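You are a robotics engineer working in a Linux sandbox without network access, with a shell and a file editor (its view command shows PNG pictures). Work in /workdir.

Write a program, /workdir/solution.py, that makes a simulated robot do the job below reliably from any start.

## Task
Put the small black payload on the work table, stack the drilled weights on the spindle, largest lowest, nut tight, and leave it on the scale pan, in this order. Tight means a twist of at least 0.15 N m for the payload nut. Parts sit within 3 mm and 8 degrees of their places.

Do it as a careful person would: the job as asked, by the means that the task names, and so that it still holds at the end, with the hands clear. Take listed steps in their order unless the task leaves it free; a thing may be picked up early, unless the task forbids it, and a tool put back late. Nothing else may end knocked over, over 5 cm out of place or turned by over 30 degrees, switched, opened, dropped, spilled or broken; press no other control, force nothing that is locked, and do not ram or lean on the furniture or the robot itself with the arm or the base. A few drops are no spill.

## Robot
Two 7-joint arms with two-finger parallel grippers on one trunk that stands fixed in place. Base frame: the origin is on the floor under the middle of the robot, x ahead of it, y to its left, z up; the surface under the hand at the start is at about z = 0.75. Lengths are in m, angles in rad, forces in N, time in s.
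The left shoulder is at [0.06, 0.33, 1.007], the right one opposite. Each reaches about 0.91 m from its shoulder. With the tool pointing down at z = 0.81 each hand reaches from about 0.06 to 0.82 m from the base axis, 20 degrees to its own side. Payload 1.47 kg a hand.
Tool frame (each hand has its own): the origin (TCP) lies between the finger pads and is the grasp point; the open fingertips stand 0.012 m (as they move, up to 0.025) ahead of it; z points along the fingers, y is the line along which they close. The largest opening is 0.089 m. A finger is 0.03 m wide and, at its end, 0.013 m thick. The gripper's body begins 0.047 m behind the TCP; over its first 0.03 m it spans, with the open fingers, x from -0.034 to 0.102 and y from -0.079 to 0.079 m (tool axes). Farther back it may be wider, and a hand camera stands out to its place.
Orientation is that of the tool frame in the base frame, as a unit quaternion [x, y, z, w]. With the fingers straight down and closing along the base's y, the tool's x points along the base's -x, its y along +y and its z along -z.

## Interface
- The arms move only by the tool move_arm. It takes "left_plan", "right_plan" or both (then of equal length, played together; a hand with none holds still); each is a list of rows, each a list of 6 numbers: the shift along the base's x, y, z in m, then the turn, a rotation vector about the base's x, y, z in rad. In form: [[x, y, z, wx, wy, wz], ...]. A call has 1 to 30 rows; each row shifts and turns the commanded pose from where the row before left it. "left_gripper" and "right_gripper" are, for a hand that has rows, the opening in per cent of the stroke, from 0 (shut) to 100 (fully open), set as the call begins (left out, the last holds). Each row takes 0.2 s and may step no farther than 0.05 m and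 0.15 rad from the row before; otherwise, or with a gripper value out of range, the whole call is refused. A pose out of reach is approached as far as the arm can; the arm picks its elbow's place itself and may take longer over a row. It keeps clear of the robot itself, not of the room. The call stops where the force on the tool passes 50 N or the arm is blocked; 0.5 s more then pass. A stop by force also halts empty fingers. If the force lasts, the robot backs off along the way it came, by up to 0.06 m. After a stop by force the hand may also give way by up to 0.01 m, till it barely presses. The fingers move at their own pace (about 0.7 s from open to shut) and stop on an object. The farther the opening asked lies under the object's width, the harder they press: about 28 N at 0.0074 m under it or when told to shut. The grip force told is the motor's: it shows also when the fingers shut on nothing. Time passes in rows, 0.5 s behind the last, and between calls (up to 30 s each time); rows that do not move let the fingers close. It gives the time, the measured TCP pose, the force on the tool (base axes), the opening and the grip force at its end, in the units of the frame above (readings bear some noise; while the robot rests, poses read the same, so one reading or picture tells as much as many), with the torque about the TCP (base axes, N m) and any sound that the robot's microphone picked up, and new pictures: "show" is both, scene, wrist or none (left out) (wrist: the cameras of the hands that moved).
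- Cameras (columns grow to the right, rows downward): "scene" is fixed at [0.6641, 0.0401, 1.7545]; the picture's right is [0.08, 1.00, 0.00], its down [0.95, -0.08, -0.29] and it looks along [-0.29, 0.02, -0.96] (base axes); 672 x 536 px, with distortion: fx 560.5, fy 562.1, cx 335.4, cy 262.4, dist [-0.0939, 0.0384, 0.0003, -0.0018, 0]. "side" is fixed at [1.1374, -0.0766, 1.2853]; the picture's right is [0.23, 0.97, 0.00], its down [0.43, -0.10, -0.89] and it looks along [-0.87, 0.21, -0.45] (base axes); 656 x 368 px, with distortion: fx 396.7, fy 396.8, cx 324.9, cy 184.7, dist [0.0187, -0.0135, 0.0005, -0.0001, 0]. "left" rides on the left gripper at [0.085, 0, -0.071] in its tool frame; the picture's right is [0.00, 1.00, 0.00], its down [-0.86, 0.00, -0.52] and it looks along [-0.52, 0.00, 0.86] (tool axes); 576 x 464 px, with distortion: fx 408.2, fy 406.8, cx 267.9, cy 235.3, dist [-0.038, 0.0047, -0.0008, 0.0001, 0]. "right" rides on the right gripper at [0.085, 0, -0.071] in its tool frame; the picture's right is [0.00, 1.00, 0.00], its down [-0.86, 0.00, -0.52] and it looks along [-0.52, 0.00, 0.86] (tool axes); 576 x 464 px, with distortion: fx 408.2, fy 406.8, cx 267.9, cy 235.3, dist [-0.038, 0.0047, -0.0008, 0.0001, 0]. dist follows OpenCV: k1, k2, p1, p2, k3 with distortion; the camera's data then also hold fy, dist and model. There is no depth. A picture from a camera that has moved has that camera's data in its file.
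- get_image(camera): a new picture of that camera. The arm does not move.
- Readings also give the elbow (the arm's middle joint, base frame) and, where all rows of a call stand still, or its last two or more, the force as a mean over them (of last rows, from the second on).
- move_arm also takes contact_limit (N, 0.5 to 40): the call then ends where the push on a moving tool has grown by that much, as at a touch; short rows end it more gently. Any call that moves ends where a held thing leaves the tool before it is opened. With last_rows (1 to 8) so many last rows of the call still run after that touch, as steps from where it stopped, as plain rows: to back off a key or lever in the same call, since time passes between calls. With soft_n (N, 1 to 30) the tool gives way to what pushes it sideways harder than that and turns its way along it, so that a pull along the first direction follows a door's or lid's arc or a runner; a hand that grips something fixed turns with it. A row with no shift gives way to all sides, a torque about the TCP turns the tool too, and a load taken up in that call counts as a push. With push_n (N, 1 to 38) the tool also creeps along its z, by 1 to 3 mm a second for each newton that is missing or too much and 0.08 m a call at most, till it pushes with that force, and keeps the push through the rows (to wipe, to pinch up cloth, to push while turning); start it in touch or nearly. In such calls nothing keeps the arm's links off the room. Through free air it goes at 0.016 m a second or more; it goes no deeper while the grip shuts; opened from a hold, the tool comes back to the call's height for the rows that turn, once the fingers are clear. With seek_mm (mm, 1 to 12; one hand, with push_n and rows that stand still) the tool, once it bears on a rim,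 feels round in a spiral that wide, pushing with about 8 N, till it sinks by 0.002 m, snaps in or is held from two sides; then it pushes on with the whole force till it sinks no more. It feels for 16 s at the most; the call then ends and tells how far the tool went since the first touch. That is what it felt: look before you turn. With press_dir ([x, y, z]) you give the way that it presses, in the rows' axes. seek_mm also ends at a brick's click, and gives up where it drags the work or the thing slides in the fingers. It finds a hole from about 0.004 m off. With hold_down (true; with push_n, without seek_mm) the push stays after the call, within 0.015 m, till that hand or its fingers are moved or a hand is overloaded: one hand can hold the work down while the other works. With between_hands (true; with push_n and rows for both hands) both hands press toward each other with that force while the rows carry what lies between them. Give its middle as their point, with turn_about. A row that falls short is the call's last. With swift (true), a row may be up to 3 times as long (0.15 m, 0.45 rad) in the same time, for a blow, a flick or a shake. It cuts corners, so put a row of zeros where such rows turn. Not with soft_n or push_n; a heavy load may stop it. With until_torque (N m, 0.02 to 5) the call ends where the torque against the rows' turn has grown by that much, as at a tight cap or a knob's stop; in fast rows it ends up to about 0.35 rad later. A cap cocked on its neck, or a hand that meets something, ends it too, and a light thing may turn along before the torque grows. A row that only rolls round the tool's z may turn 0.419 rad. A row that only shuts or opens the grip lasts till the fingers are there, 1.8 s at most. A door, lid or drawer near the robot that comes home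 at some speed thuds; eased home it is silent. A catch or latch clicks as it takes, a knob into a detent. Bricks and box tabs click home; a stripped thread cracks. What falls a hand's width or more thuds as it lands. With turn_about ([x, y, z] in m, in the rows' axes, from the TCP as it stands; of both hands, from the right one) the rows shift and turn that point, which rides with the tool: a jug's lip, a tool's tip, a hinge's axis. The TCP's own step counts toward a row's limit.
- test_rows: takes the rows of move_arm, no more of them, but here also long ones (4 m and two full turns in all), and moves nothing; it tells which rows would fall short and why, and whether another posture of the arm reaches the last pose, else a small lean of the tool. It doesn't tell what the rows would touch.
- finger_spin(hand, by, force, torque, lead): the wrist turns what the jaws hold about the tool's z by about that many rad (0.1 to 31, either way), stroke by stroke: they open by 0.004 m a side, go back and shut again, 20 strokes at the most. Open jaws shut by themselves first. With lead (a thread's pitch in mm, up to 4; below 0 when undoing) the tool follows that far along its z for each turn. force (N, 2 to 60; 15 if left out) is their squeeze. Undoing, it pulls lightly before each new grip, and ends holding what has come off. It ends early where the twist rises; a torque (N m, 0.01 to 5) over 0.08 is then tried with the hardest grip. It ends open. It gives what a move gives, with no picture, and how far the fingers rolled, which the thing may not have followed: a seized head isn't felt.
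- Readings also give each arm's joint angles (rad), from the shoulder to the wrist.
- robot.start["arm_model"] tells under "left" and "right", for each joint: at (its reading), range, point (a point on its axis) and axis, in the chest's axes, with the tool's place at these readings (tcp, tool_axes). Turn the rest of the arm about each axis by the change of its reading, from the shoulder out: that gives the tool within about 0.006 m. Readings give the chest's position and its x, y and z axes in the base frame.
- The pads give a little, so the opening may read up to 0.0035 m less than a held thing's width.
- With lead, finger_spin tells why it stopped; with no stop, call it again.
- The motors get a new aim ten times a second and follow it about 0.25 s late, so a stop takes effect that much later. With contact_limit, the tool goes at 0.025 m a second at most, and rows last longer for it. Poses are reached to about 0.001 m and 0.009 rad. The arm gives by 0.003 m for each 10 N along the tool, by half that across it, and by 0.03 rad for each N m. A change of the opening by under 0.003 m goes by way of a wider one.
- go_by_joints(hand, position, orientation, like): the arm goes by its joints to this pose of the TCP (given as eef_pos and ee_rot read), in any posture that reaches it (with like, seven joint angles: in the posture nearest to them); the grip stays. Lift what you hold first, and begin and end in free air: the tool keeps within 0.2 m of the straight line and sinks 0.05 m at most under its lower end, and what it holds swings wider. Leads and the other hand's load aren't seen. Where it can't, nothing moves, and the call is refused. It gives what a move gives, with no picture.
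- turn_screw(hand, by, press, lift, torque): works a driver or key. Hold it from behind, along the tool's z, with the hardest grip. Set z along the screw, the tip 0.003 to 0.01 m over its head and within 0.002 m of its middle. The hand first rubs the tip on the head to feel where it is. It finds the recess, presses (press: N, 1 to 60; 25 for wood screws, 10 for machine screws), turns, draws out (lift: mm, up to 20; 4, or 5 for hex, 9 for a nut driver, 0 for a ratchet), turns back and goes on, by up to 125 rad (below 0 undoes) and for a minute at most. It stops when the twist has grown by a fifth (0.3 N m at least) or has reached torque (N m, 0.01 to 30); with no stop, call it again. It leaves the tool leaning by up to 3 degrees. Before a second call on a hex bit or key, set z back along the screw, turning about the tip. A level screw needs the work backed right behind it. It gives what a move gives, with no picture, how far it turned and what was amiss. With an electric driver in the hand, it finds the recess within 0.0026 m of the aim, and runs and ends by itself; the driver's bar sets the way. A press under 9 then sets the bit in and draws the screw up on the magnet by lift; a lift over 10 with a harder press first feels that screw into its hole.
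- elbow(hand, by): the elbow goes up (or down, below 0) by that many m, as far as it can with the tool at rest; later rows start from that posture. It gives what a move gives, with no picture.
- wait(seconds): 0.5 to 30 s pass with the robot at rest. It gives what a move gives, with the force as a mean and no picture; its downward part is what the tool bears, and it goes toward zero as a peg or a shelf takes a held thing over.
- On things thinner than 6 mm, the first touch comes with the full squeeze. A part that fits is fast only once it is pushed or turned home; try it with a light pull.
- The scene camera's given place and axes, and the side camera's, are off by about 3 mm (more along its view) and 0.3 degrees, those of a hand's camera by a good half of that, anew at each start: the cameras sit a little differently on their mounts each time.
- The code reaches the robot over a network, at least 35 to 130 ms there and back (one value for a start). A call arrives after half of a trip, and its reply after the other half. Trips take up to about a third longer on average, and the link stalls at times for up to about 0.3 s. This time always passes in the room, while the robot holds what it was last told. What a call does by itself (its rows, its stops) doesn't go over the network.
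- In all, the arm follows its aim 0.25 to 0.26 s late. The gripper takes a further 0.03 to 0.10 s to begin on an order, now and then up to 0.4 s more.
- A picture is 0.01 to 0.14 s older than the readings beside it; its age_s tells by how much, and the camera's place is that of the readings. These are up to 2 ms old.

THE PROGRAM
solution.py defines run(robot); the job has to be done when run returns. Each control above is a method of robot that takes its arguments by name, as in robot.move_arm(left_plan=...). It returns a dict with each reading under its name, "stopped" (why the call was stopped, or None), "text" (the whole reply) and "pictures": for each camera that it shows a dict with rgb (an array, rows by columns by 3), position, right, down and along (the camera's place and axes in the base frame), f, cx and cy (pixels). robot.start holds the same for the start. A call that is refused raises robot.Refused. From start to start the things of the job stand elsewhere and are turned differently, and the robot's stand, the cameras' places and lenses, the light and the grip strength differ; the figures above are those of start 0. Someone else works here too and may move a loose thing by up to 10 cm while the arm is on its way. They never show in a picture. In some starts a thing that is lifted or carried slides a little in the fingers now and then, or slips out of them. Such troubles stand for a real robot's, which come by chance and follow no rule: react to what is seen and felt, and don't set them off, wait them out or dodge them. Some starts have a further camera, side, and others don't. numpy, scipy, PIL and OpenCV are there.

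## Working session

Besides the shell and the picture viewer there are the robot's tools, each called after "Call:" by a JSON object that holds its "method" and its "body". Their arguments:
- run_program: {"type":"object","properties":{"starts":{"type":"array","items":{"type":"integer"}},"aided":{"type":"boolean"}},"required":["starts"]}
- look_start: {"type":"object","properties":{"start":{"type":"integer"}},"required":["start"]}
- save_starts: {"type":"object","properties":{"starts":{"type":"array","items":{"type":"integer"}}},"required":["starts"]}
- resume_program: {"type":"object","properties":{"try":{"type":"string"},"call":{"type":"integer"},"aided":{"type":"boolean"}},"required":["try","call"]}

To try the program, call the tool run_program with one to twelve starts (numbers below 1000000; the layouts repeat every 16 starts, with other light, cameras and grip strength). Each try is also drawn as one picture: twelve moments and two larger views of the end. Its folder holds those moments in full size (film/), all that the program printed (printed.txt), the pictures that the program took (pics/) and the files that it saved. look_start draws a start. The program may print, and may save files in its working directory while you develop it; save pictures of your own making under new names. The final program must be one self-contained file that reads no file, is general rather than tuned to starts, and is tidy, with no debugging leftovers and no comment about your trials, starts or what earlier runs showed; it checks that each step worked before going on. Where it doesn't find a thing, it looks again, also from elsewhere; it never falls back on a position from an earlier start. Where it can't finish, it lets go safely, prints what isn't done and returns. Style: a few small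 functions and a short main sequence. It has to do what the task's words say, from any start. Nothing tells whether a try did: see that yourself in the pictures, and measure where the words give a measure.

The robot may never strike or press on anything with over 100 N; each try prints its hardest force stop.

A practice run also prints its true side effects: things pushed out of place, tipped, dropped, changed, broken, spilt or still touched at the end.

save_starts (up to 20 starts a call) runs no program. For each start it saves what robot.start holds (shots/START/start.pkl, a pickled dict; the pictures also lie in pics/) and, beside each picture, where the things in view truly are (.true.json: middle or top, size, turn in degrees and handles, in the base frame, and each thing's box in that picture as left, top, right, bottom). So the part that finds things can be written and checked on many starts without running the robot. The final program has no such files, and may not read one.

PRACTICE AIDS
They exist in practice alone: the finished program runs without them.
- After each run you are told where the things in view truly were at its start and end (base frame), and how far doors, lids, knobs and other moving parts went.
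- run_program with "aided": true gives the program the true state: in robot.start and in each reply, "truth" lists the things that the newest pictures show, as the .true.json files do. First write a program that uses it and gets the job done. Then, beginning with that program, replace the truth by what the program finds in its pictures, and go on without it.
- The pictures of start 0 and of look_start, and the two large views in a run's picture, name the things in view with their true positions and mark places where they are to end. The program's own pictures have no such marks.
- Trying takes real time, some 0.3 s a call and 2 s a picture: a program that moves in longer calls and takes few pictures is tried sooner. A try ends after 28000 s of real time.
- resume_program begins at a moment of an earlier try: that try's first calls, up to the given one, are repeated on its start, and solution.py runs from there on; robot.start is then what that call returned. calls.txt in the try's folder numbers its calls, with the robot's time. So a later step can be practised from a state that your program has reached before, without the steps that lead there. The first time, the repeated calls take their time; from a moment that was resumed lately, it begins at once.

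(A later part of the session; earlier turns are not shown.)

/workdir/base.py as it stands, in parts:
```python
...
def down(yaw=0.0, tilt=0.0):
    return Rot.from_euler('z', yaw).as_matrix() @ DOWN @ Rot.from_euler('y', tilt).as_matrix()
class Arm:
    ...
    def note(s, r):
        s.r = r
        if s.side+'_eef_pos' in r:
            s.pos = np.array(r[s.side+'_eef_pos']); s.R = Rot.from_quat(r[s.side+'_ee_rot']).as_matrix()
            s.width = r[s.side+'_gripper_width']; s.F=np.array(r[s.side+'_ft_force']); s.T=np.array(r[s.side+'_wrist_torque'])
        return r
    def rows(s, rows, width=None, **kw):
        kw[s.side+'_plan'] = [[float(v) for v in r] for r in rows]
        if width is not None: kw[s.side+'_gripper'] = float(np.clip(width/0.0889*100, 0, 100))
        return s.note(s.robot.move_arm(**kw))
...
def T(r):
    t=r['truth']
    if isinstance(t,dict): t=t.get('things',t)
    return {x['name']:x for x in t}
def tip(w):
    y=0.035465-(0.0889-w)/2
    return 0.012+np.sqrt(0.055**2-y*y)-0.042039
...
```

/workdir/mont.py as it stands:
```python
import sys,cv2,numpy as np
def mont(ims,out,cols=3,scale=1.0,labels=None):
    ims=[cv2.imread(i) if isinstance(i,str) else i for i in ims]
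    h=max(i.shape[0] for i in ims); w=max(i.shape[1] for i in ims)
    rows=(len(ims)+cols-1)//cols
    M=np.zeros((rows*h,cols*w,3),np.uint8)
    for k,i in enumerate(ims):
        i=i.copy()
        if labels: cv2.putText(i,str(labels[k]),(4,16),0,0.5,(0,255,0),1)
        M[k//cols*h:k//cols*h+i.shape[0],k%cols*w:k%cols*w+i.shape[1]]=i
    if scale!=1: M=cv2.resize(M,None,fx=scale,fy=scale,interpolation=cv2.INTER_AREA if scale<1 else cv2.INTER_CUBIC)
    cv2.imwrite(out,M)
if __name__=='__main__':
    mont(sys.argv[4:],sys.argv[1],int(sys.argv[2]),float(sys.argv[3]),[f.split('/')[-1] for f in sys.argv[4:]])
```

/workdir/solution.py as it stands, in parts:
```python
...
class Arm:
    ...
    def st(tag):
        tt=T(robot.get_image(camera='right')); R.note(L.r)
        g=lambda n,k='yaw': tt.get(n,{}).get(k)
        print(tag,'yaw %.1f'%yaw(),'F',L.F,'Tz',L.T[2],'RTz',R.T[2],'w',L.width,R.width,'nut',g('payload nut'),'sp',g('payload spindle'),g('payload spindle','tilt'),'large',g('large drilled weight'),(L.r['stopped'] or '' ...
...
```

```bash
cd /workdir
cat base.py > solution.py; cat >> solution.py <<'E'
def run(robot):
    t=T(robot.start); log=[]
    L=Arm(robot,'left'); R=Arm(robot,'right'); st={'yaw':0.0}
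    def go(p,yaw,tilt=0,tag=None,cam='left'):
        while abs(yaw-st['yaw'])>2.2:
            st['yaw']+=np.sign(yaw-st['yaw'])*1.6; L.go((L.pos+p)/2,down(st['yaw'],tilt))
        L.go(p,down(yaw,tilt)); st['yaw']=yaw
        if tag: snap(tag,'left')
    def snap(tag,cam):
        robot.wait(seconds=0.5)
        r=robot.get_image(camera=cam); log.append(dict(tag=tag,pic=r['pictures'][cam],truth=T(r),pos=L.pos.copy(),R=L.R.copy(),q=L.r['left_joint angles']))
    R.go([0.22,-0.36,1.2])
    go([0.27,0.27,1.17],0,0.26,'s0'); snap('scene','scene')
    go([0.27,0.0,1.15],0,0.26,'s1')
    go([0.45,0.0,1.08],np.pi,0.54,'s2')
    go([0.66,-0.03,1.05],np.pi,0.4,'s3')
    go([0.70,0.25,1.08],np.pi,0.35,'s4')
    for n in ['small black payload','large drilled weight','medium drilled weight','small drilled weight','payload nut','payload spindle']:
        c=t[n]['centre']; far=np.hypot(c[0]-0.06,c[1]-0.33)>0.66
        go([c[0],c[1],1.0 if 'black' in n else 0.96],np.pi if c[0]>0.5 else 0,0.35 if far else 0,n)
    c=t['payload spindle']['centre']
    for k in range(4):
        go([c[0],c[1],0.95],k*np.pi/2,0,'cal%d'%k)
    L.rows([[0]*6],width=0); print('grip',L.r['left_grip_force']); R.rows([[0]*6],width=0); print('grip',R.r['right_grip_force'])
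    pickle.dump(dict(log=log,t0=t,start={k:v for k,v in robot.start.items()}),open('log.pkl','wb'))
E
```

```text
(no output)
```

Call:
{"method": "run_program", "body": {"starts": [1,3,5,8,9,13], "aided": true}}

```text
start 1: the program ran to its end; ended at 74 s after 54 calls; force stops 0; side effects: none; picture: runs/012_start1/film.png
truly, at the start (base frame, m): small black payload middle [0.662, 0.182, 0.875], turned 13.0 degrees; scale pan top [0.665, 0.186, 0.857], turned 5.0 degrees; payload spindle middle [0.415, 0.111, 0.785], turned 2.0 degrees; large drilled weight middle [0.42, -0.033, 0.76], turned 83.0 degrees; medium drilled weight middle [0.511, -0.038, 0.758], turned 174.0 degrees; small drilled weight middle [0.725, -0.133, 0.756], turned -4.0 degrees; payload nut middle [0.613, -0.087, 0.757], turned -92.0 degrees; two kilo iron weight middle [0.551, 0.171, 0.879], turned 40.0 degrees; scale power switch middle [0.495, 0.136, 0.805], turned to 12.0 degrees (shut -12.0, open 12.0); steel scale pan middle [0.609, 0.182, 0.851], turned 5.0 degrees; one kilo iron weight middle [0.45, -0.186, 0.773], turned 4.0 degrees; bench scale middle [0.611, 0.155, 0.802], turned 5.0 degrees
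truly, at the end (base frame, m): small black payload middle [0.662, 0.182, 0.875], turned 13.0 degrees; work table top [0.807, -0.2, 0.75], turned 0.0 degrees; scale pan top [0.665, 0.186, 0.857], turned 5.0 degrees; payload spindle middle [0.415, 0.111, 0.785], turned 2.0 degrees; large drilled weight middle [0.42, -0.033, 0.76], turned 83.0 degrees; medium drilled weight middle [0.511, -0.038, 0.758], turned 174.0 degrees; small drilled weight middle [0.725, -0.133, 0.756], turned -4.0 degrees; payload nut middle [0.613, -0.087, 0.757], turned -92.0 degrees; two kilo iron weight middle [0.551, 0.171, 0.879], turned 40.0 degrees; scale power switch middle [0.495, 0.136, 0.805], turned to 12.0 degrees (shut -12.0, open 12.0); steel scale pan middle [0.609, 0.182, 0.851], turned 5.0 degrees; bench scale middle [0.611, 0.155, 0.802], turned 5.0 degrees; zero key middle [0.664, 0.055, 0.821], slid to -0.0 (shut 0.0, open 0.001); pieces key middle [0.66, 0.04, 0.809], slid to -0.0 (shut 0.0, open 0.001); tare key middle [0.682, 0.057, 0.821], slid to -0.0 (shut 0.0, open 0.001); memory plus key middle [0.678, 0.041, 0.809], slid to -0.0 (shut 0.0, open 0.001)
truly, parts that move: scale power switch turns from -12 (shut) to 12 (open) degrees: 12 at the start, 12 to 12 on the way, 12 at the end; zero key slides from 0 (shut) to 1 (open) mm: -0 at the start, -0 to -0 on the way, -0 at the end; pieces key slides from 0 (shut) to 1 (open) mm: -0 at the start, -0 to -0 on the way, -0 at the end; tare key slides from 0 (shut) to 1 (open) mm: -0 at the start, -0 to -0 on the way, -0 at the end; memory plus key slides from 0 (shut) to 1 (open) mm: -0 at the start, -0 to -0 on the way, -0 at the end; unit key slides from 0 (shut) to 1 (open) mm: -0 at the start, -0 to -0 on the way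, -0 at the end; cal key slides from 0 (shut) to 1 (open) mm: -0 at the start, -0 to -0 on the way, -0 at the end
grip 23.0
grip 20.6

start 3: the program ran to its end; ended at 74 s after 54 calls; force stops 0; side effects: none; picture: runs/012_start3/film.png
truly, at the start (base frame, m): small black payload middle [0.512, 0.266, 0.875], turned 9.0 degrees; work table top [0.707, -0.15, 0.75], turned 0.0 degrees; scale pan top [0.516, 0.271, 0.857], turned 1.0 degrees; payload spindle middle [0.376, -0.003, 0.785], turned -121.0 degrees; large drilled weight middle [0.289, 0.192, 0.76], turned -21.0 degrees; medium drilled weight middle [0.538, 0.043, 0.758], turned -12.0 degrees; small drilled weight middle [0.684, 0.056, 0.756], turned 106.0 degrees; payload nut middle [0.672, -0.08, 0.757], turned 146.0 degrees; two kilo iron weight middle [0.401, 0.262, 0.879], turned 37.0 degrees; one kilo iron weight middle [0.35, -0.136, 0.773], turned 4.0 degrees; five hundred gram iron weight middle [0.446, -0.128, 0.769], turned -6.0 degrees; wooden weight tray middle [0.44, -0.135, 0.758], turned 0.0 degrees; hundred gram iron weight middle [0.518, -0.106, 0.764], turned -12.0 degrees; two hundred gram iron weight middle [0.518, -0.16, 0.766], turned 10.0 degrees; steel scale pan middle [0.46, 0.27, 0.851], turned 1.0 degrees; lab beaker middle [0.468, -0.312, 0.797], turned 65.0 degrees
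truly, at the end (base frame, m): small black payload middle [0.512, 0.266, 0.875], turned 9.0 degrees; work table top [0.707, -0.15, 0.75], turned 0.0 degrees; scale pan top [0.516, 0.271, 0.857], turned 1.0 degrees; payload spindle middle [0.376, -0.003, 0.785], turned -121.0 degrees; large drilled weight middle [0.289, 0.192, 0.76], turned -21.0 degrees; medium drilled weight middle [0.538, 0.043, 0.758], turned -12.0 degrees; small drilled weight middle [0.684, 0.056, 0.756], turned 106.0 degrees; payload nut middle [0.672, -0.08, 0.757], turned 146.0 degrees; one kilo iron weight middle [0.35, -0.136, 0.773], turned 4.0 degrees; five hundred gram iron weight middle [0.446, -0.128, 0.769], turned -6.0 degrees; wooden weight tray middle [0.44, -0.135, 0.758], turned 0.0 degrees; hundred gram iron weight middle [0.518, -0.106, 0.764], turned -12.0 degrees; two kilo iron weight middle [0.401, 0.262, 0.879], turned 37.0 degrees; two hundred gram iron weight middle [0.518, -0.16, 0.766], turned 10.0 degrees; lid middle [0.32, -0.485, 0.96], turned -55.0 degrees; fifty gram iron weight middle [0.562, -0.128, 0.762], turned 20.0 degrees
truly, parts that move: scale power switch turns from -12 (shut) to 12 (open) degrees: 12 at the start, 12 to 12 on the way, 12 at the end; zero key slides from 0 (shut) to 1 (open) mm: -0 at the start, -0 to -0 on the way, -0 at the end; tare key slides from 0 (shut) to 1 (open) mm: -0 at the start, -0 to -0 on the way, -0 at the end; pieces key slides from 0 (shut) to 1 (open) mm: -0 at the start, -0 to -0 on the way, -0 at the end; memory plus key slides from 0 (shut) to 1 (open) mm: -0 at the start, -0 to -0 on the way, -0 at the end; unit key slides from 0 (shut) to 1 (open) mm: -0 at the start, -0 to -0 on the way, -0 at the end; cal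 key slides from 0 (shut) to 1 (open) mm: -0 at the start, -0 to -0 on the way, -0 at the end; weight case lid turns from 0 (shut) to 105 (open) degrees: -0 at the start, -0 to -0 on the way, -0 at the end
grip 22.7
grip 22.5

start 5: the program ran to its end; ended at 54 s after 56 calls; force stops 0; side effects: none; picture: runs/012_start5/film.png
truly, at the start (base frame, m): small black payload middle [0.495, 0.317, 0.875], turned 9.0 degrees; work table top [0.657, -0.05, 0.75], turned 0.0 degrees; scale pan top [0.499, 0.321, 0.857], turned 1.0 degrees; payload spindle middle [0.259, 0.249, 0.785], turned -35.0 degrees; large drilled weight middle [0.395, 0.087, 0.76], turned -153.0 degrees; medium drilled weight middle [0.548, 0.099, 0.758], turned -80.0 degrees; small drilled weight middle [0.3, 0.079, 0.756], turned -66.0 degrees; payload nut middle [0.616, 0.152, 0.757], turned -100.0 degrees; two kilo iron weight middle [0.384, 0.314, 0.879], turned 37.0 degrees; steel scale pan middle [0.443, 0.321, 0.851], turned 1.0 degrees; one kilo iron weight middle [0.3, -0.036, 0.773], turned 4.0 degrees; bench scale middle [0.443, 0.294, 0.802], turned 1.0 degrees; scale power switch middle [0.326, 0.283, 0.805], turned to 12.0 degrees (shut -12.0, open 12.0); five hundred gram iron weight middle [0.396, -0.028, 0.769], turned -6.0 degrees; wooden weight tray middle [0.39, -0.035, 0.758], turned 0.0 degrees; lid middle [0.27, -0.385, 0.96], turned -55.0 degrees
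truly, at the end (base frame, m): small black payload middle [0.495, 0.317, 0.875], turned 9.0 degrees; scale pan top [0.499, 0.321, 0.857], turned 1.0 degrees; payload spindle middle [0.259, 0.249, 0.785], turned -35.0 degrees; large drilled weight middle [0.395, 0.087, 0.76], turned -153.0 degrees; medium drilled weight middle [0.548, 0.099, 0.758], turned -80.0 degrees; small drilled weight middle [0.3, 0.079, 0.756], turned -66.0 degrees; payload nut middle [0.616, 0.152, 0.757], turned -100.0 degrees; two kilo iron weight middle [0.384, 0.314, 0.879], turned 37.0 degrees; scale power switch middle [0.326, 0.283, 0.805], turned to 12.0 degrees (shut -12.0, open 12.0); steel scale pan middle [0.443, 0.321, 0.851], turned 1.0 degrees; bench scale middle [0.443, 0.294, 0.802], turned 1.0 degrees; lid middle [0.27, -0.385, 0.96], turned -55.0 degrees; zero key middle [0.489, 0.19, 0.821], slid to -0.0 (shut 0.0, open 0.001); pieces key middle [0.484, 0.176, 0.809], slid to -0.0 (shut 0.0, open 0.001); tare key middle [0.507, 0.191, 0.821], slid to -0.0 (shut 0.0, open 0.001); memory plus key middle [0.502, 0.176, 0.809], slid to -0.0 (shut 0.0, open 0.001)
truly, parts that move: scale power switch turns from -12 (shut) to 12 (open) degrees: 12 at the start, 12 to 12 on the way, 12 at the end; zero key slides from 0 (shut) to 1 (open) mm: -0 at the start, -0 to -0 on the way, -0 at the end; tare key slides from 0 (shut) to 1 (open) mm: -0 at the start, -0 to -0 on the way, -0 at the end; pieces key slides from 0 (shut) to 1 (open) mm: -0 at the start, -0 to -0 on the way, -0 at the end; unit key slides from 0 (shut) to 1 (open) mm: -0 at the start, -0 to -0 on the way, -0 at the end; memory plus key slides from 0 (shut) to 1 (open) mm: -0 at the start, -0 to -0 on the way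, -0 at the end; cal key slides from 0 (shut) to 1 (open) mm: -0 at the start, -0 to -0 on the way, -0 at the end
grip 18.1
grip 17.4

start 8: the program ran to its end; ended at 75 s after 54 calls; force stops 0; side effects: none; picture: runs/012_start8/film.png
truly, at the start (base frame, m): small black payload middle [0.657, 0.182, 0.875], turned -5.0 degrees; work table top [0.757, -0.2, 0.75], turned 0.0 degrees; scale pan top [0.661, 0.185, 0.857], turned -13.0 degrees; payload spindle middle [0.396, 0.058, 0.785], turned -10.0 degrees; large drilled weight middle [0.425, -0.045, 0.76], turned 19.0 degrees; medium drilled weight middle [0.506, -0.065, 0.758], turned -84.0 degrees; small drilled weight middle [0.61, -0.031, 0.756], turned -19.0 degrees; payload nut middle [0.671, -0.06, 0.757], turned -138.0 degrees; two kilo iron weight middle [0.548, 0.204, 0.879], turned 23.0 degrees; scale power switch middle [0.484, 0.187, 0.805], turned to 12.0 degrees (shut -12.0, open 12.0); steel scale pan middle [0.607, 0.197, 0.851], turned -12.0 degrees; one kilo iron weight middle [0.4, -0.186, 0.773], turned 4.0 degrees; five hundred gram iron weight middle [0.496, -0.178, 0.769], turned -6.0 degrees; bench scale middle [0.601, 0.171, 0.802], turned -12.0 degrees; zero key middle [0.621, 0.06, 0.821], slid to -0.0 (shut 0.0, open 0.001); wooden weight tray middle [0.49, -0.185, 0.758], turned 0.0 degrees
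truly, at the end (base frame, m): small black payload middle [0.657, 0.182, 0.875], turned -5.0 degrees; work table top [0.757, -0.2, 0.75], turned 0.0 degrees; scale pan top [0.661, 0.185, 0.857], turned -13.0 degrees; payload spindle middle [0.396, 0.058, 0.785], turned -10.0 degrees; large drilled weight middle [0.425, -0.045, 0.76], turned 19.0 degrees; medium drilled weight middle [0.506, -0.065, 0.758], turned -84.0 degrees; small drilled weight middle [0.61, -0.031, 0.756], turned -19.0 degrees; payload nut middle [0.671, -0.06, 0.757], turned -138.0 degrees; two kilo iron weight middle [0.548, 0.204, 0.879], turned 23.0 degrees; pieces key middle [0.613, 0.047, 0.809], slid to -0.0 (shut 0.0, open 0.001); zero key middle [0.621, 0.06, 0.821], slid to -0.0 (shut 0.0, open 0.001); steel scale pan middle [0.607, 0.197, 0.851], turned -12.0 degrees; memory plus key middle [0.631, 0.043, 0.809], slid to -0.0 (shut 0.0, open 0.001); tare key middle [0.639, 0.056, 0.821], slid to -0.0 (shut 0.0, open 0.001); bench scale middle [0.601, 0.171, 0.802], turned -12.0 degrees; cal key middle [0.648, 0.039, 0.809], slid to -0.0 (shut 0.0, open 0.001)
truly, parts that move: scale power switch turns from -12 (shut) to 12 (open) degrees: 12 at the start, 12 to 12 on the way, 12 at the end; zero key slides from 0 (shut) to 1 (open) mm: -0 at the start, -0 to -0 on the way, -0 at the end; pieces key slides from 0 (shut) to 1 (open) mm: -0 at the start, -0 to -0 on the way, -0 at the end; tare key slides from 0 (shut) to 1 (open) mm: -0 at the start, -0 to -0 on the way, -0 at the end; memory plus key slides from 0 (shut) to 1 (open) mm: -0 at the start, -0 to -0 on the way, -0 at the end; unit key slides from 0 (shut) to 1 (open) mm: -0 at the start, -0 to -0 on the way, -0 at the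 end; cal key slides from 0 (shut) to 1 (open) mm: -0 at the start, -0 to -0 on the way, -0 at the end
grip 22.4
grip 22.7

start 9: the program ran to its end; ended at 70 s after 54 calls; force stops 0; side effects: none; picture: runs/012_start9/film.png
truly, at the start (base frame, m): small black payload middle [0.625, 0.194, 0.875], turned -9.0 degrees; work table top [0.707, -0.2, 0.75], turned 0.0 degrees; scale pan top [0.63, 0.197, 0.857], turned -17.0 degrees; payload spindle middle [0.332, 0.033, 0.785], turned -41.0 degrees; large drilled weight middle [0.384, -0.064, 0.76], turned 60.0 degrees; medium drilled weight middle [0.49, -0.039, 0.758], turned -80.0 degrees; small drilled weight middle [0.565, -0.042, 0.756], turned -20.0 degrees; payload nut middle [0.663, -0.09, 0.757], turned 139.0 degrees; one kilo iron weight middle [0.35, -0.186, 0.773], turned 4.0 degrees; two kilo iron weight middle [0.518, 0.225, 0.879], turned 19.0 degrees; five hundred gram iron weight middle [0.446, -0.178, 0.769], turned -6.0 degrees; wooden weight tray middle [0.44, -0.185, 0.758], turned 0.0 degrees; two hundred gram iron weight middle [0.518, -0.21, 0.766], turned 10.0 degrees; hundred gram iron weight middle [0.518, -0.156, 0.764], turned -12.0 degrees; lid middle [0.32, -0.535, 0.96], turned -55.0 degrees; scale power switch middle [0.453, 0.214, 0.805], turned to 12.0 degrees (shut -12.0, open 12.0)
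truly, at the end (base frame, m): small black payload middle [0.625, 0.194, 0.875], turned -9.0 degrees; scale pan top [0.63, 0.197, 0.857], turned -17.0 degrees; payload spindle middle [0.332, 0.033, 0.785], turned -41.0 degrees; large drilled weight middle [0.384, -0.064, 0.76], turned 60.0 degrees; medium drilled weight middle [0.49, -0.039, 0.758], turned -80.0 degrees; small drilled weight middle [0.565, -0.042, 0.756], turned -20.0 degrees; payload nut middle [0.663, -0.09, 0.757], turned 139.0 degrees; two kilo iron weight middle [0.518, 0.225, 0.879], turned 19.0 degrees; pieces key middle [0.571, 0.063, 0.809], slid to -0.0 (shut 0.0, open 0.001); one kilo iron weight middle [0.35, -0.186, 0.773], turned 4.0 degrees; zero key middle [0.58, 0.076, 0.821], slid to -0.0 (shut 0.0, open 0.001); memory plus key middle [0.588, 0.058, 0.809], slid to -0.0 (shut 0.0, open 0.001); tare key middle [0.597, 0.07, 0.821], slid to -0.0 (shut 0.0, open 0.001); five hundred gram iron weight middle [0.446, -0.178, 0.769], turned -6.0 degrees; cal key middle [0.605, 0.052, 0.809], slid to -0.0 (shut 0.0, open 0.001); lid middle [0.32, -0.535, 0.96], turned -55.0 degrees
truly, parts that move: scale power switch turns from -12 (shut) to 12 (open) degrees: 12 at the start, 12 to 12 on the way, 12 at the end; zero key slides from 0 (shut) to 1 (open) mm: -0 at the start, -0 to -0 on the way, -0 at the end; pieces key slides from 0 (shut) to 1 (open) mm: -0 at the start, -0 to -0 on the way, -0 at the end; tare key slides from 0 (shut) to 1 (open) mm: -0 at the start, -0 to -0 on the way, -0 at the end; memory plus key slides from 0 (shut) to 1 (open) mm: -0 at the start, -0 to -0 on the way, -0 at the end; unit key slides from 0 (shut) to 1 (open) mm: -0 at the start, -0 to -0 on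 the way, -0 at the end; cal key slides from 0 (shut) to 1 (open) mm: -0 at the start, -0 to -0 on the way, -0 at the end; weight case lid turns from 0 (shut) to 105 (open) degrees: -0 at the start, -0 to -0 on the way, -0 at the end
grip 19.6
grip 22.8

start 13: the program ran to its end; ended at 73 s after 54 calls; force stops 0; side effects: none; picture: runs/012_start13/film.png
truly, at the start (base frame, m): small black payload middle [0.595, 0.263, 0.875], turned 14.0 degrees; work table top [0.757, -0.15, 0.75], turned 0.0 degrees; scale pan top [0.599, 0.268, 0.857], turned 6.0 degrees; payload spindle middle [0.461, 0.004, 0.785], turned 167.0 degrees; large drilled weight middle [0.592, 0.021, 0.76], turned -156.0 degrees; medium drilled weight middle [0.319, -0.03, 0.758], turned -174.0 degrees; small drilled weight middle [0.726, -0.041, 0.756], turned -65.0 degrees; payload nut middle [0.75, 0.135, 0.757], turned 66.0 degrees; two kilo iron weight middle [0.485, 0.25, 0.879], turned 42.0 degrees; one kilo iron weight middle [0.4, -0.136, 0.773], turned 4.0 degrees; scale power switch middle [0.43, 0.213, 0.805], turned to 12.0 degrees (shut -12.0, open 12.0); steel scale pan middle [0.543, 0.262, 0.851], turned 6.0 degrees; five hundred gram iron weight middle [0.496, -0.128, 0.769], turned -6.0 degrees; lid middle [0.37, -0.485, 0.96], turned -55.0 degrees; wooden weight tray middle [0.49, -0.135, 0.758], turned 0.0 degrees; steel weighing bowl middle [0.4, -0.3, 0.774], turned 0.0 degrees
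truly, at the end (base frame, m): small black payload middle [0.595, 0.263, 0.875], turned 14.0 degrees; work table top [0.757, -0.15, 0.75], turned 0.0 degrees; scale pan top [0.599, 0.268, 0.857], turned 6.0 degrees; payload spindle middle [0.461, 0.004, 0.785], turned 167.0 degrees; large drilled weight middle [0.592, 0.021, 0.76], turned -156.0 degrees; medium drilled weight middle [0.319, -0.03, 0.758], turned -174.0 degrees; small drilled weight middle [0.726, -0.041, 0.756], turned -65.0 degrees; payload nut middle [0.75, 0.135, 0.757], turned 66.0 degrees; five hundred gram iron weight middle [0.496, -0.128, 0.769], turned -6.0 degrees; pieces key middle [0.598, 0.122, 0.809], slid to -0.0 (shut 0.0, open 0.001); zero key middle [0.601, 0.137, 0.821], slid to -0.0 (shut 0.0, open 0.001); one kilo iron weight middle [0.4, -0.136, 0.773], turned 4.0 degrees; hundred gram iron weight middle [0.568, -0.106, 0.764], turned -12.0 degrees; memory plus key middle [0.616, 0.124, 0.809], slid to -0.0 (shut 0.0, open 0.001); wooden weight tray middle [0.49, -0.135, 0.758], turned 0.0 degrees; tare key middle [0.619, 0.139, 0.821], slid to -0.0 (shut 0.0, open 0.001)
truly, parts that move: scale power switch turns from -12 (shut) to 12 (open) degrees: 12 at the start, 12 to 12 on the way, 12 at the end; zero key slides from 0 (shut) to 1 (open) mm: -0 at the start, -0 to -0 on the way, -0 at the end; pieces key slides from 0 (shut) to 1 (open) mm: -0 at the start, -0 to -0 on the way, -0 at the end; tare key slides from 0 (shut) to 1 (open) mm: -0 at the start, -0 to -0 on the way, -0 at the end; memory plus key slides from 0 (shut) to 1 (open) mm: -0 at the start, -0 to -0 on the way, -0 at the end; unit key slides from 0 (shut) to 1 (open) mm: -0 at the start, -0 to -0 on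 the way, -0 at the end; cal key slides from 0 (shut) to 1 (open) mm: -0 at the start, -0 to -0 on the way, -0 at the end; weight case lid turns from 0 (shut) to 105 (open) degrees: -0 at the start, -0 to -0 on the way, -0 at the end
grip 22.5
grip 22.4
```

```bash
cd /workdir
python3 -c "
import pickle,cv2
from mont import mont
ims=[];lab=[]
for s in (1,3,9):
    d=pickle.load(open(f'runs/012_start{s}/log.pkl','rb'))
    for e in d['log']:
        if e['tag'] in('s0','s1','s2','s3','s4'): ims.append(e['pic']['rgb'][:,:,::-1]); lab.append(f\"{s} {e['tag']}\")
        if s==1: print(e['tag'],e['pos'],e['pic']['position'],e['q'])
mont(ims,'viz/a.png',5,0.66,lab)
"
```

```text
s0 [0.3409 0.1765 1.1606] [0.2609 0.177  1.2361] [0.435, -0.433, 0.031, 1.888, 0.038, 1.737, -2.677]
scene [0.3409 0.1765 1.1606] [0.6709 0.2728 2.1662] [0.435, -0.433, 0.031, 1.888, 0.038, 1.737, -2.677]
s1 [2.7030e-01 9.0000e-04 1.1524e+00] [0.2074 0.0014 1.2426] [0.569, -0.127, 0.269, 1.628, 0.234, 1.806, -2.272]
s2 [4.5090e-01 8.0000e-04 1.0805e+00] [0.4881 0.0016 1.1845] [-0.44, -0.471, 1.094, 2.08, 0.105, 0.853, 0.648]
s3 [ 0.6599 -0.0308  1.0502] [ 0.7121 -0.0304  1.1475] [-1.974, -0.733, 2.19, 1.155, 0.435, 1.141, 0.365]
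s4 [0.7005 0.252  1.0792] [0.7568 0.252  1.1744] [-2.257, -0.473, 2.145, 1.429, 0.438, 1.101, -0.117]
small black payload [0.6627 0.1817 0.9999] [0.7487 0.1815 1.0702] [-2.354, -0.693, 2.25, 1.196, 0.52, 1.48, -0.03]
large drilled weight [ 0.4196 -0.0323  0.9606] [ 0.3353 -0.032   1.0307] [-1.894, -0.159, 2.655, 1.888, 0.08, 1.114, -2.409]
medium drilled weight [ 0.5112 -0.0395  0.9604] [ 0.5971 -0.0392  1.0309] [-1.742, -0.574, 2.194, 1.524, 0.469, 1.292, 0.4]
small drilled weight [ 0.6694 -0.1078  0.9584] [ 0.7341 -0.1069  1.0483] [-2.337, -1.129, 2.55, 0.45, 0.393, 1.407, 0.565]
payload nut [ 0.6133 -0.0873  0.9601] [ 0.6697 -0.0876  1.056 ] [-1.888, -0.74, 2.328, 1.33, 0.354, 0.981, 0.506]
payload spindle [0.4144 0.1108 0.9598] [0.3308 0.1105 1.0307] [-1.969, 0.195, 2.555, 2.236, -0.122, 1.077, -2.487]
cal0 [0.415  0.1102 0.9506] [0.3312 0.1104 1.0213] [-1.962, 0.183, 2.545, 2.251, -0.119, 1.049, -2.489]
cal1 [0.4152 0.1119 0.9495] [0.4161 0.0271 1.0198] [-2.012, 0.18, 2.588, 2.257, -0.108, 1.044, -0.93]
cal2 [0.4147 0.1103 0.9499] [0.5011 0.1105 1.0202] [-1.998, 0.176, 2.578, 2.25, -0.11, 1.051, 0.646]
cal3 [0.4151 0.1114 0.9497] [0.4159 0.1967 1.0208] [-2.0, 0.18, 2.58, 2.255, -0.113, 1.047, 2.217]
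```

View /workdir/viz/a.png

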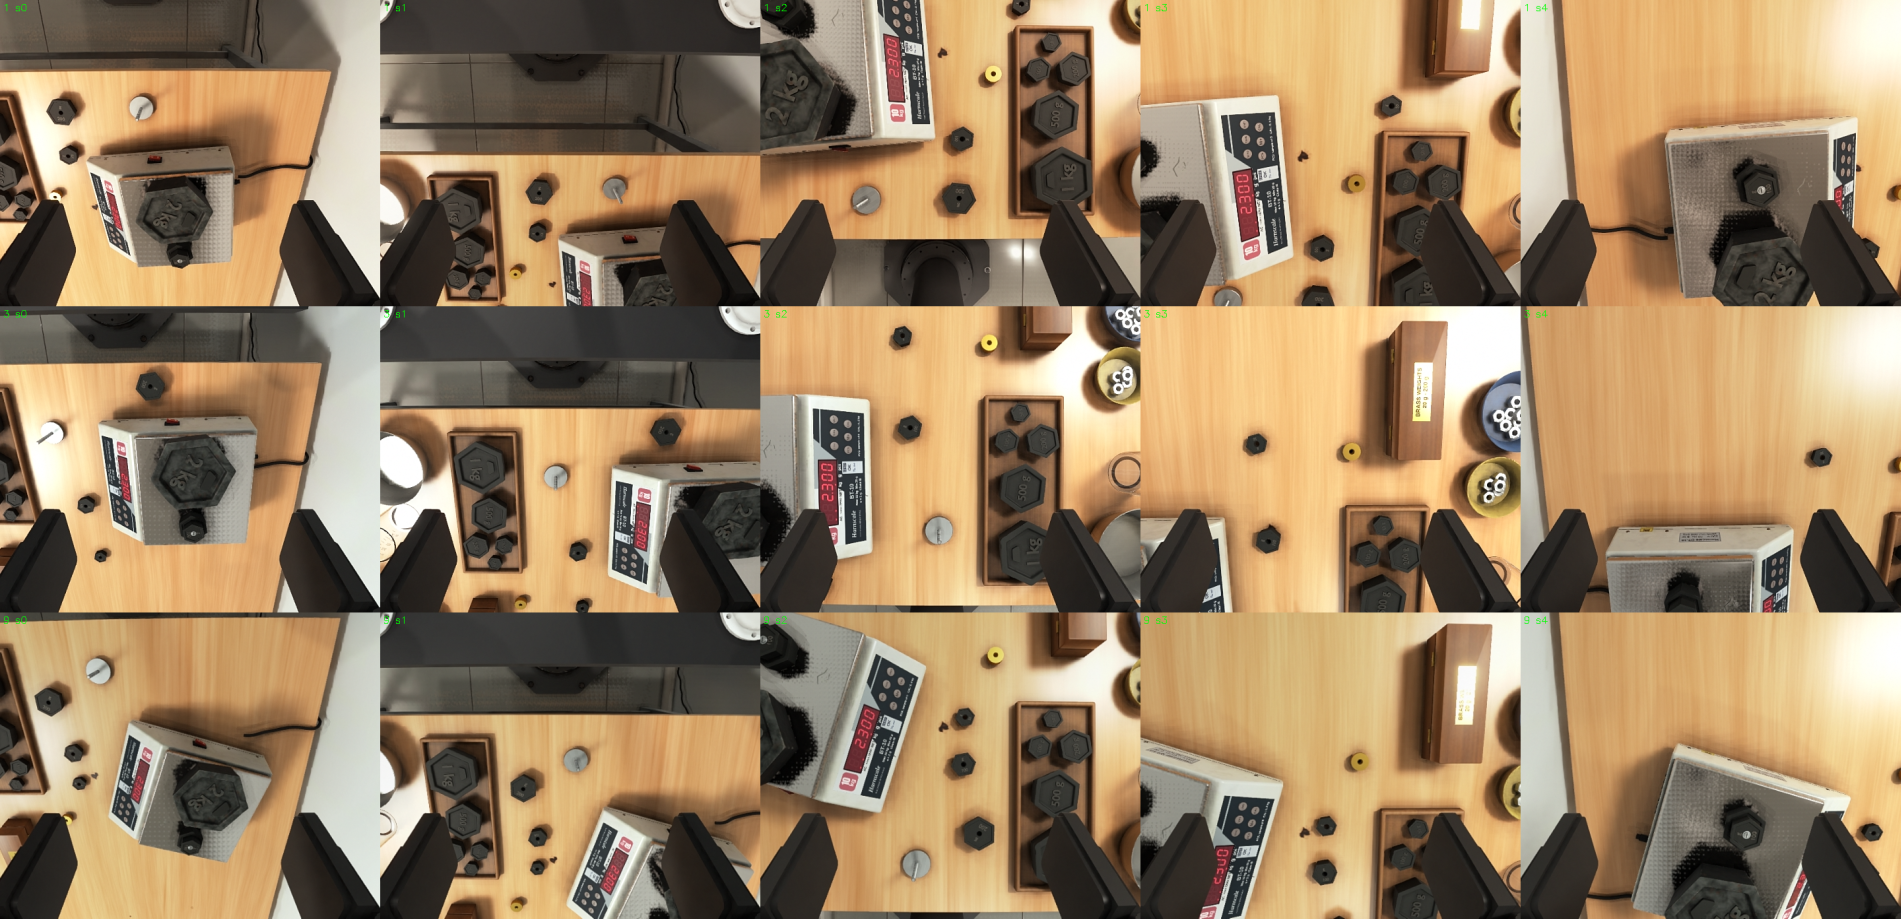

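```bash
cd /workdir; python3 -c "
import pickle
for s in (1,3,5,8,9,13):
    d=pickle.load(open(f'runs/012_start{s}/log.pkl','rb'))
    print(s,d['start']['left_joint angles'][:3],[(e['q'][:3]) for e in d['log'] if e['tag'] in('s0','s1','s2','s3','cal0')], d['log'][0]['pos'])
"; head -12 runs/012_start1/calls.txt | tr '\n' ';'
cat base.py > solution.py; cat >> solution.py <<'E'
def run(robot):
    L=Arm(robot,'left'); R=Arm(robot,'right')
    def rep(tag,A=L):
        r=A.r; print(tag,r['time'],A.pos,r[A.side+'_joint angles'],r[A.side+'_elbow'],r['stopped'],[ (k,v) for k,v in r.items() if k not in('text','truth','pictures','time','stopped') and not k.startswith(('left_','right_','chest')) and 'allow' not in k])
    R.go([0.22,-0.36,1.2]); rep('R',R)
    print(robot.test_rows(left_plan=[[-0.09,0.12,0.01,0,0.26,0]])['text'])
    L.go([0.27,0.27,1.17],down(0,0.26)); rep('s0')
    L.go([0.27,0.0,1.15],down(0,0.26)); rep('s1')
    L.go([0.45,0.0,1.0],down(0,0)); rep('mid')
    L.note(robot.elbow(hand='left',by=0.1)); rep('elbow up')
    L.go([0.3,0.2,0.95],down(0,0)); rep('near')
    L.go([0.27,0.3,0.95],down(0,0)); rep('near2')
    L.go([0.66,0.18,1.0],down(0,0)); rep('far')
    L.go([0.3,-0.06,0.95],down(0,0)); rep('near3')
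    L.go([0.62,-0.06,0.95],down(0,0)); rep('far2')
    L.go([0.4,0.1,0.95],down(0,0)); rep('mid')
    L.note(robot.go_by_joints(hand='left',position=[0.4,0.1,1.0],orientation=[0,1,0,0],like=[0.6,0,0,1.9,0,1.3,-2.5])); rep('joints')
E
```

```text
1 [0.443, -0.368, 0.075] [[0.435, -0.433, 0.031], [0.569, -0.127, 0.269], [-0.44, -0.471, 1.094], [-1.974, -0.733, 2.19], [-1.962, 0.183, 2.545]] [0.3409 0.1765 1.1606]
3 [0.716, -0.501, -0.178] [[0.702, -0.567, -0.232], [0.836, -0.117, 0.031], [-0.106, -0.278, 0.855], [0.143, 0.668, 0.78], [-0.628, 0.742, 1.724]] [0.2996 0.2394 1.1778]
5 [-0.976, -0.532, 0.538] [[-0.853, -0.777, 0.548], [-1.426, -1.265, 0.696], [-1.422, -1.264, 0.696], [-1.422, -1.264, 0.696], [-1.375, -1.941, 0.682]] [0.2691 0.2714 1.1673]
8 [0.478, -0.36, 0.063] [[0.344, -0.424, 0.113], [0.48, -0.131, 0.347], [-0.548, -0.571, 1.155], [-1.941, -0.745, 2.133], [-1.854, 0.129, 2.55]] [0.3458 0.1653 1.1482]
9 [0.531, -0.34, 0.005] [[0.403, -0.391, 0.063], [0.539, -0.131, 0.3], [-0.485, -0.531, 1.121], [-1.969, -0.738, 2.173], [-1.473, 0.278, 2.354]] [0.342  0.1721 1.1869]
13 [0.586, -0.552, -0.115] [[0.574, -0.588, -0.222], [0.724, -0.12, 0.134], [-0.272, -0.363, 0.983], [0.059, 0.716, 0.944], [-0.485, 0.942, 1.632]] [0.2709 0.2713 1.1701]
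1 2.5 s move_arm;2 3.6 s move_arm;3 4.9 s wait;4 5.0 s get_image;5 6.1 s wait;6 6.2 s get_image;7 8.6 s move_arm;8 9.7 s wait;9 9.8 s get_image;10 13.6 s move_arm;11 16.6 s move_arm;12 17.7 s wait;
```

Call:
{"method": "run_program", "body": {"starts": [1]}}

```text
start 1: the program ran to its end; ended at 27 s after 13 calls; force stops 0; side effects: none; picture: runs/013_start1/film.png
truly, at the start (base frame, m): small black payload middle [0.662, 0.182, 0.875], turned 13.0 degrees; scale pan top [0.665, 0.186, 0.857], turned 5.0 degrees; payload spindle middle [0.415, 0.111, 0.785], turned 2.0 degrees; large drilled weight middle [0.42, -0.033, 0.76], turned 83.0 degrees; medium drilled weight middle [0.511, -0.038, 0.758], turned 174.0 degrees; small drilled weight middle [0.725, -0.133, 0.756], turned -4.0 degrees; payload nut middle [0.613, -0.087, 0.757], turned -92.0 degrees; two kilo iron weight middle [0.551, 0.171, 0.879], turned 40.0 degrees; scale power switch middle [0.495, 0.136, 0.805], turned to 12.0 degrees (shut -12.0, open 12.0); steel scale pan middle [0.609, 0.182, 0.851], turned 5.0 degrees; one kilo iron weight middle [0.45, -0.186, 0.773], turned 4.0 degrees; bench scale middle [0.611, 0.155, 0.802], turned 5.0 degrees
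truly, at the end (base frame, m): small black payload middle [0.662, 0.182, 0.875], turned 13.0 degrees; work table top [0.807, -0.2, 0.75], turned 0.0 degrees; scale pan top [0.665, 0.186, 0.857], turned 5.0 degrees; payload spindle middle [0.415, 0.111, 0.785], turned 2.0 degrees; large drilled weight middle [0.42, -0.033, 0.76], turned 83.0 degrees; medium drilled weight middle [0.511, -0.038, 0.758], turned 174.0 degrees; small drilled weight middle [0.725, -0.133, 0.756], turned -4.0 degrees; payload nut middle [0.613, -0.087, 0.757], turned -92.0 degrees; two kilo iron weight middle [0.551, 0.171, 0.879], turned 40.0 degrees; scale power switch middle [0.495, 0.136, 0.805], turned to 12.0 degrees (shut -12.0, open 12.0); steel scale pan middle [0.609, 0.182, 0.851], turned 5.0 degrees; bench scale middle [0.611, 0.155, 0.802], turned 5.0 degrees; zero key middle [0.664, 0.055, 0.821], slid to -0.0 (shut 0.0, open 0.001); pieces key middle [0.66, 0.04, 0.809], slid to -0.0 (shut 0.0, open 0.001); tare key middle [0.682, 0.057, 0.821], slid to -0.0 (shut 0.0, open 0.001); memory plus key middle [0.678, 0.041, 0.809], slid to -0.0 (shut 0.0, open 0.001)
truly, parts that move: scale power switch turns from -12 (shut) to 12 (open) degrees: 12 at the start, 12 to 12 on the way, 12 at the end; zero key slides from 0 (shut) to 1 (open) mm: -0 at the start, -0 to -0 on the way, -0 at the end; pieces key slides from 0 (shut) to 1 (open) mm: -0 at the start, -0 to -0 on the way, -0 at the end; tare key slides from 0 (shut) to 1 (open) mm: -0 at the start, -0 to -0 on the way, -0 at the end; memory plus key slides from 0 (shut) to 1 (open) mm: -0 at the start, -0 to -0 on the way, -0 at the end; unit key slides from 0 (shut) to 1 (open) mm: -0 at the start, -0 to -0 on the way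, -0 at the end; cal key slides from 0 (shut) to 1 (open) mm: -0 at the start, -0 to -0 on the way, -0 at the end
 measured one')]
s1 5.8 [2.7020e-01 1.1000e-03 1.1507e+00] [0.571, -0.124, 0.272, 1.63, 0.229, 1.808, -2.267] [0.0644, 0.3081, 1.3024] None [('the left forearm leant on something, up to 15 N', ''), ('stops so far', 1)]
mid 7.8 [ 4.505e-01 -3.000e-04  9.987e-01] [0.499, 0.12, 0.216, 1.808, -0.028, 1.213, -2.417] [0.1317, 0.2773, 1.2926] None [('stops so far', 1)]
elbow up 8.7 [ 4.504e-01 -8.000e-04  9.994e-01] [0.499, 0.119, 0.216, 1.808, -0.028, 1.211, -2.417] [0.1317, 0.2773, 1.2926] None [('left hand out of reach, approached as far as the arm can', 'row 1'), ('stops so far', 1)]
near 12.7 [0.3266 0.1546 0.9526] [0.37, -0.497, 0.194, 2.536, 0.094, 1.117, -2.663] [-0.0321, 0.3592, 1.2889] stopped in row 7 (left hand): the arm was blocked (forearm on something outside); the commanded pose is now the measured one [('the left forearm leant on something, up to 84 N', ''), ('hardest press of base, trunk or arm so far', '83 N'), ('stops so far', 2), ('stopped in row 7 (left hand)', 'the arm was blocked (forearm on something outside); the commanded pose is now the measured one')]
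near2 14.4 [0.3203 0.1723 0.9512] [0.298, -0.559, 0.225, 2.581, 0.122, 1.134, -2.726] [-0.0501, 0.3522, 1.2816] stopped in row 2 (left hand): the arm was blocked; the commanded pose is now the measured one [('the left forearm leant on something, up to 37 N', ''), ('hardest press of base, trunk or arm so far', '83 N'), ('stops so far', 3), ('stopped in row 2 (left hand)', 'the arm was blocked; the commanded pose is now the measured one')]
far 17.6 [0.6591 0.1807 0.9995] [0.169, 0.52, 0.108, 1.243, -0.056, 1.381, -2.864] [0.2484, 0.294, 1.2333] None [('hardest press of base, trunk or arm so far', '83 N'), ('stops so far', 3)]
near3 20.4 [ 0.3015 -0.0601  0.9512] [0.55, -0.019, 0.466, 2.107, 0.007, 1.054, -2.126] [0.0846, 0.2891, 1.3014] None [('hardest press of base, trunk or arm so far', '83 N'), ('stops so far', 3)]
far2 22.7 [ 0.6183 -0.0612  0.9505] [0.482, 0.88, 0.293, 0.81, -0.225, 1.475, -2.452] [0.2808, 0.1983, 1.1557] None [('hardest press of base, trunk or arm so far', '83 N'), ('stops so far', 3)]
mid 25.4 [0.4015 0.1009 0.9491] [0.22, -0.185, 0.354, 2.281, 0.075, 1.035, -2.616] [0.0489, 0.3133, 1.3032] None [('hardest press of base, trunk or arm so far', '83 N'), ('stops so far', 3)]
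joints 27.0 [0.4005 0.1    1.0004] [0.859, -0.225, -0.243, 2.175, -0.059, 1.183, -2.501] [0.0567, 0.3475, 1.3048] None [('hardest press of base, trunk or arm so far', '83 N'), ('stops so far', 3)]
```

```bash
cd /workdir; D=$(ls -d runs/* | tail -1); cat $D/printed.txt | cut -c1-400 | head -6
```

```text
R 3.0 [ 0.2212 -0.359   1.2   ] [0.82, -1.004, -0.293, 1.995, -0.288, 2.112, -2.632] [-0.0779, -0.5019, 1.2074] None []
every row is in reach
s0 4.2 [0.3413 0.1746 1.162 ] [0.435, -0.433, 0.033, 1.887, 0.04, 1.733, -2.676] [-0.0084, 0.3597, 1.2949] stopped in row 3 (left hand): the arm was blocked (forearm on something outside); the commanded pose is now the measured one [('the left forearm leant on something, up to 29 N', ''), ('stops so far', 1), ('stopped in row 3 (left hand)', 'the arm was blocked (forearm on something outside); the
s1 5.8 [2.7020e-01 1.1000e-03 1.1507e+00] [0.571, -0.124, 0.272, 1.63, 0.229, 1.808, -2.267] [0.0644, 0.3081, 1.3024] None [('the left forearm leant on something, up to 15 N', ''), ('stops so far', 1)]
mid 7.8 [ 4.505e-01 -3.000e-04  9.987e-01] [0.499, 0.12, 0.216, 1.808, -0.028, 1.213, -2.417] [0.1317, 0.2773, 1.2926] None [('stops so far', 1)]
elbow up 8.7 [ 4.504e-01 -8.000e-04  9.994e-01] [0.499, 0.119, 0.216, 1.808, -0.028, 1.211, -2.417] [0.1317, 0.2773, 1.2926] None [('left hand out of reach, approached as far as the arm can', 'row 1'), ('stops so far', 1)]
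```

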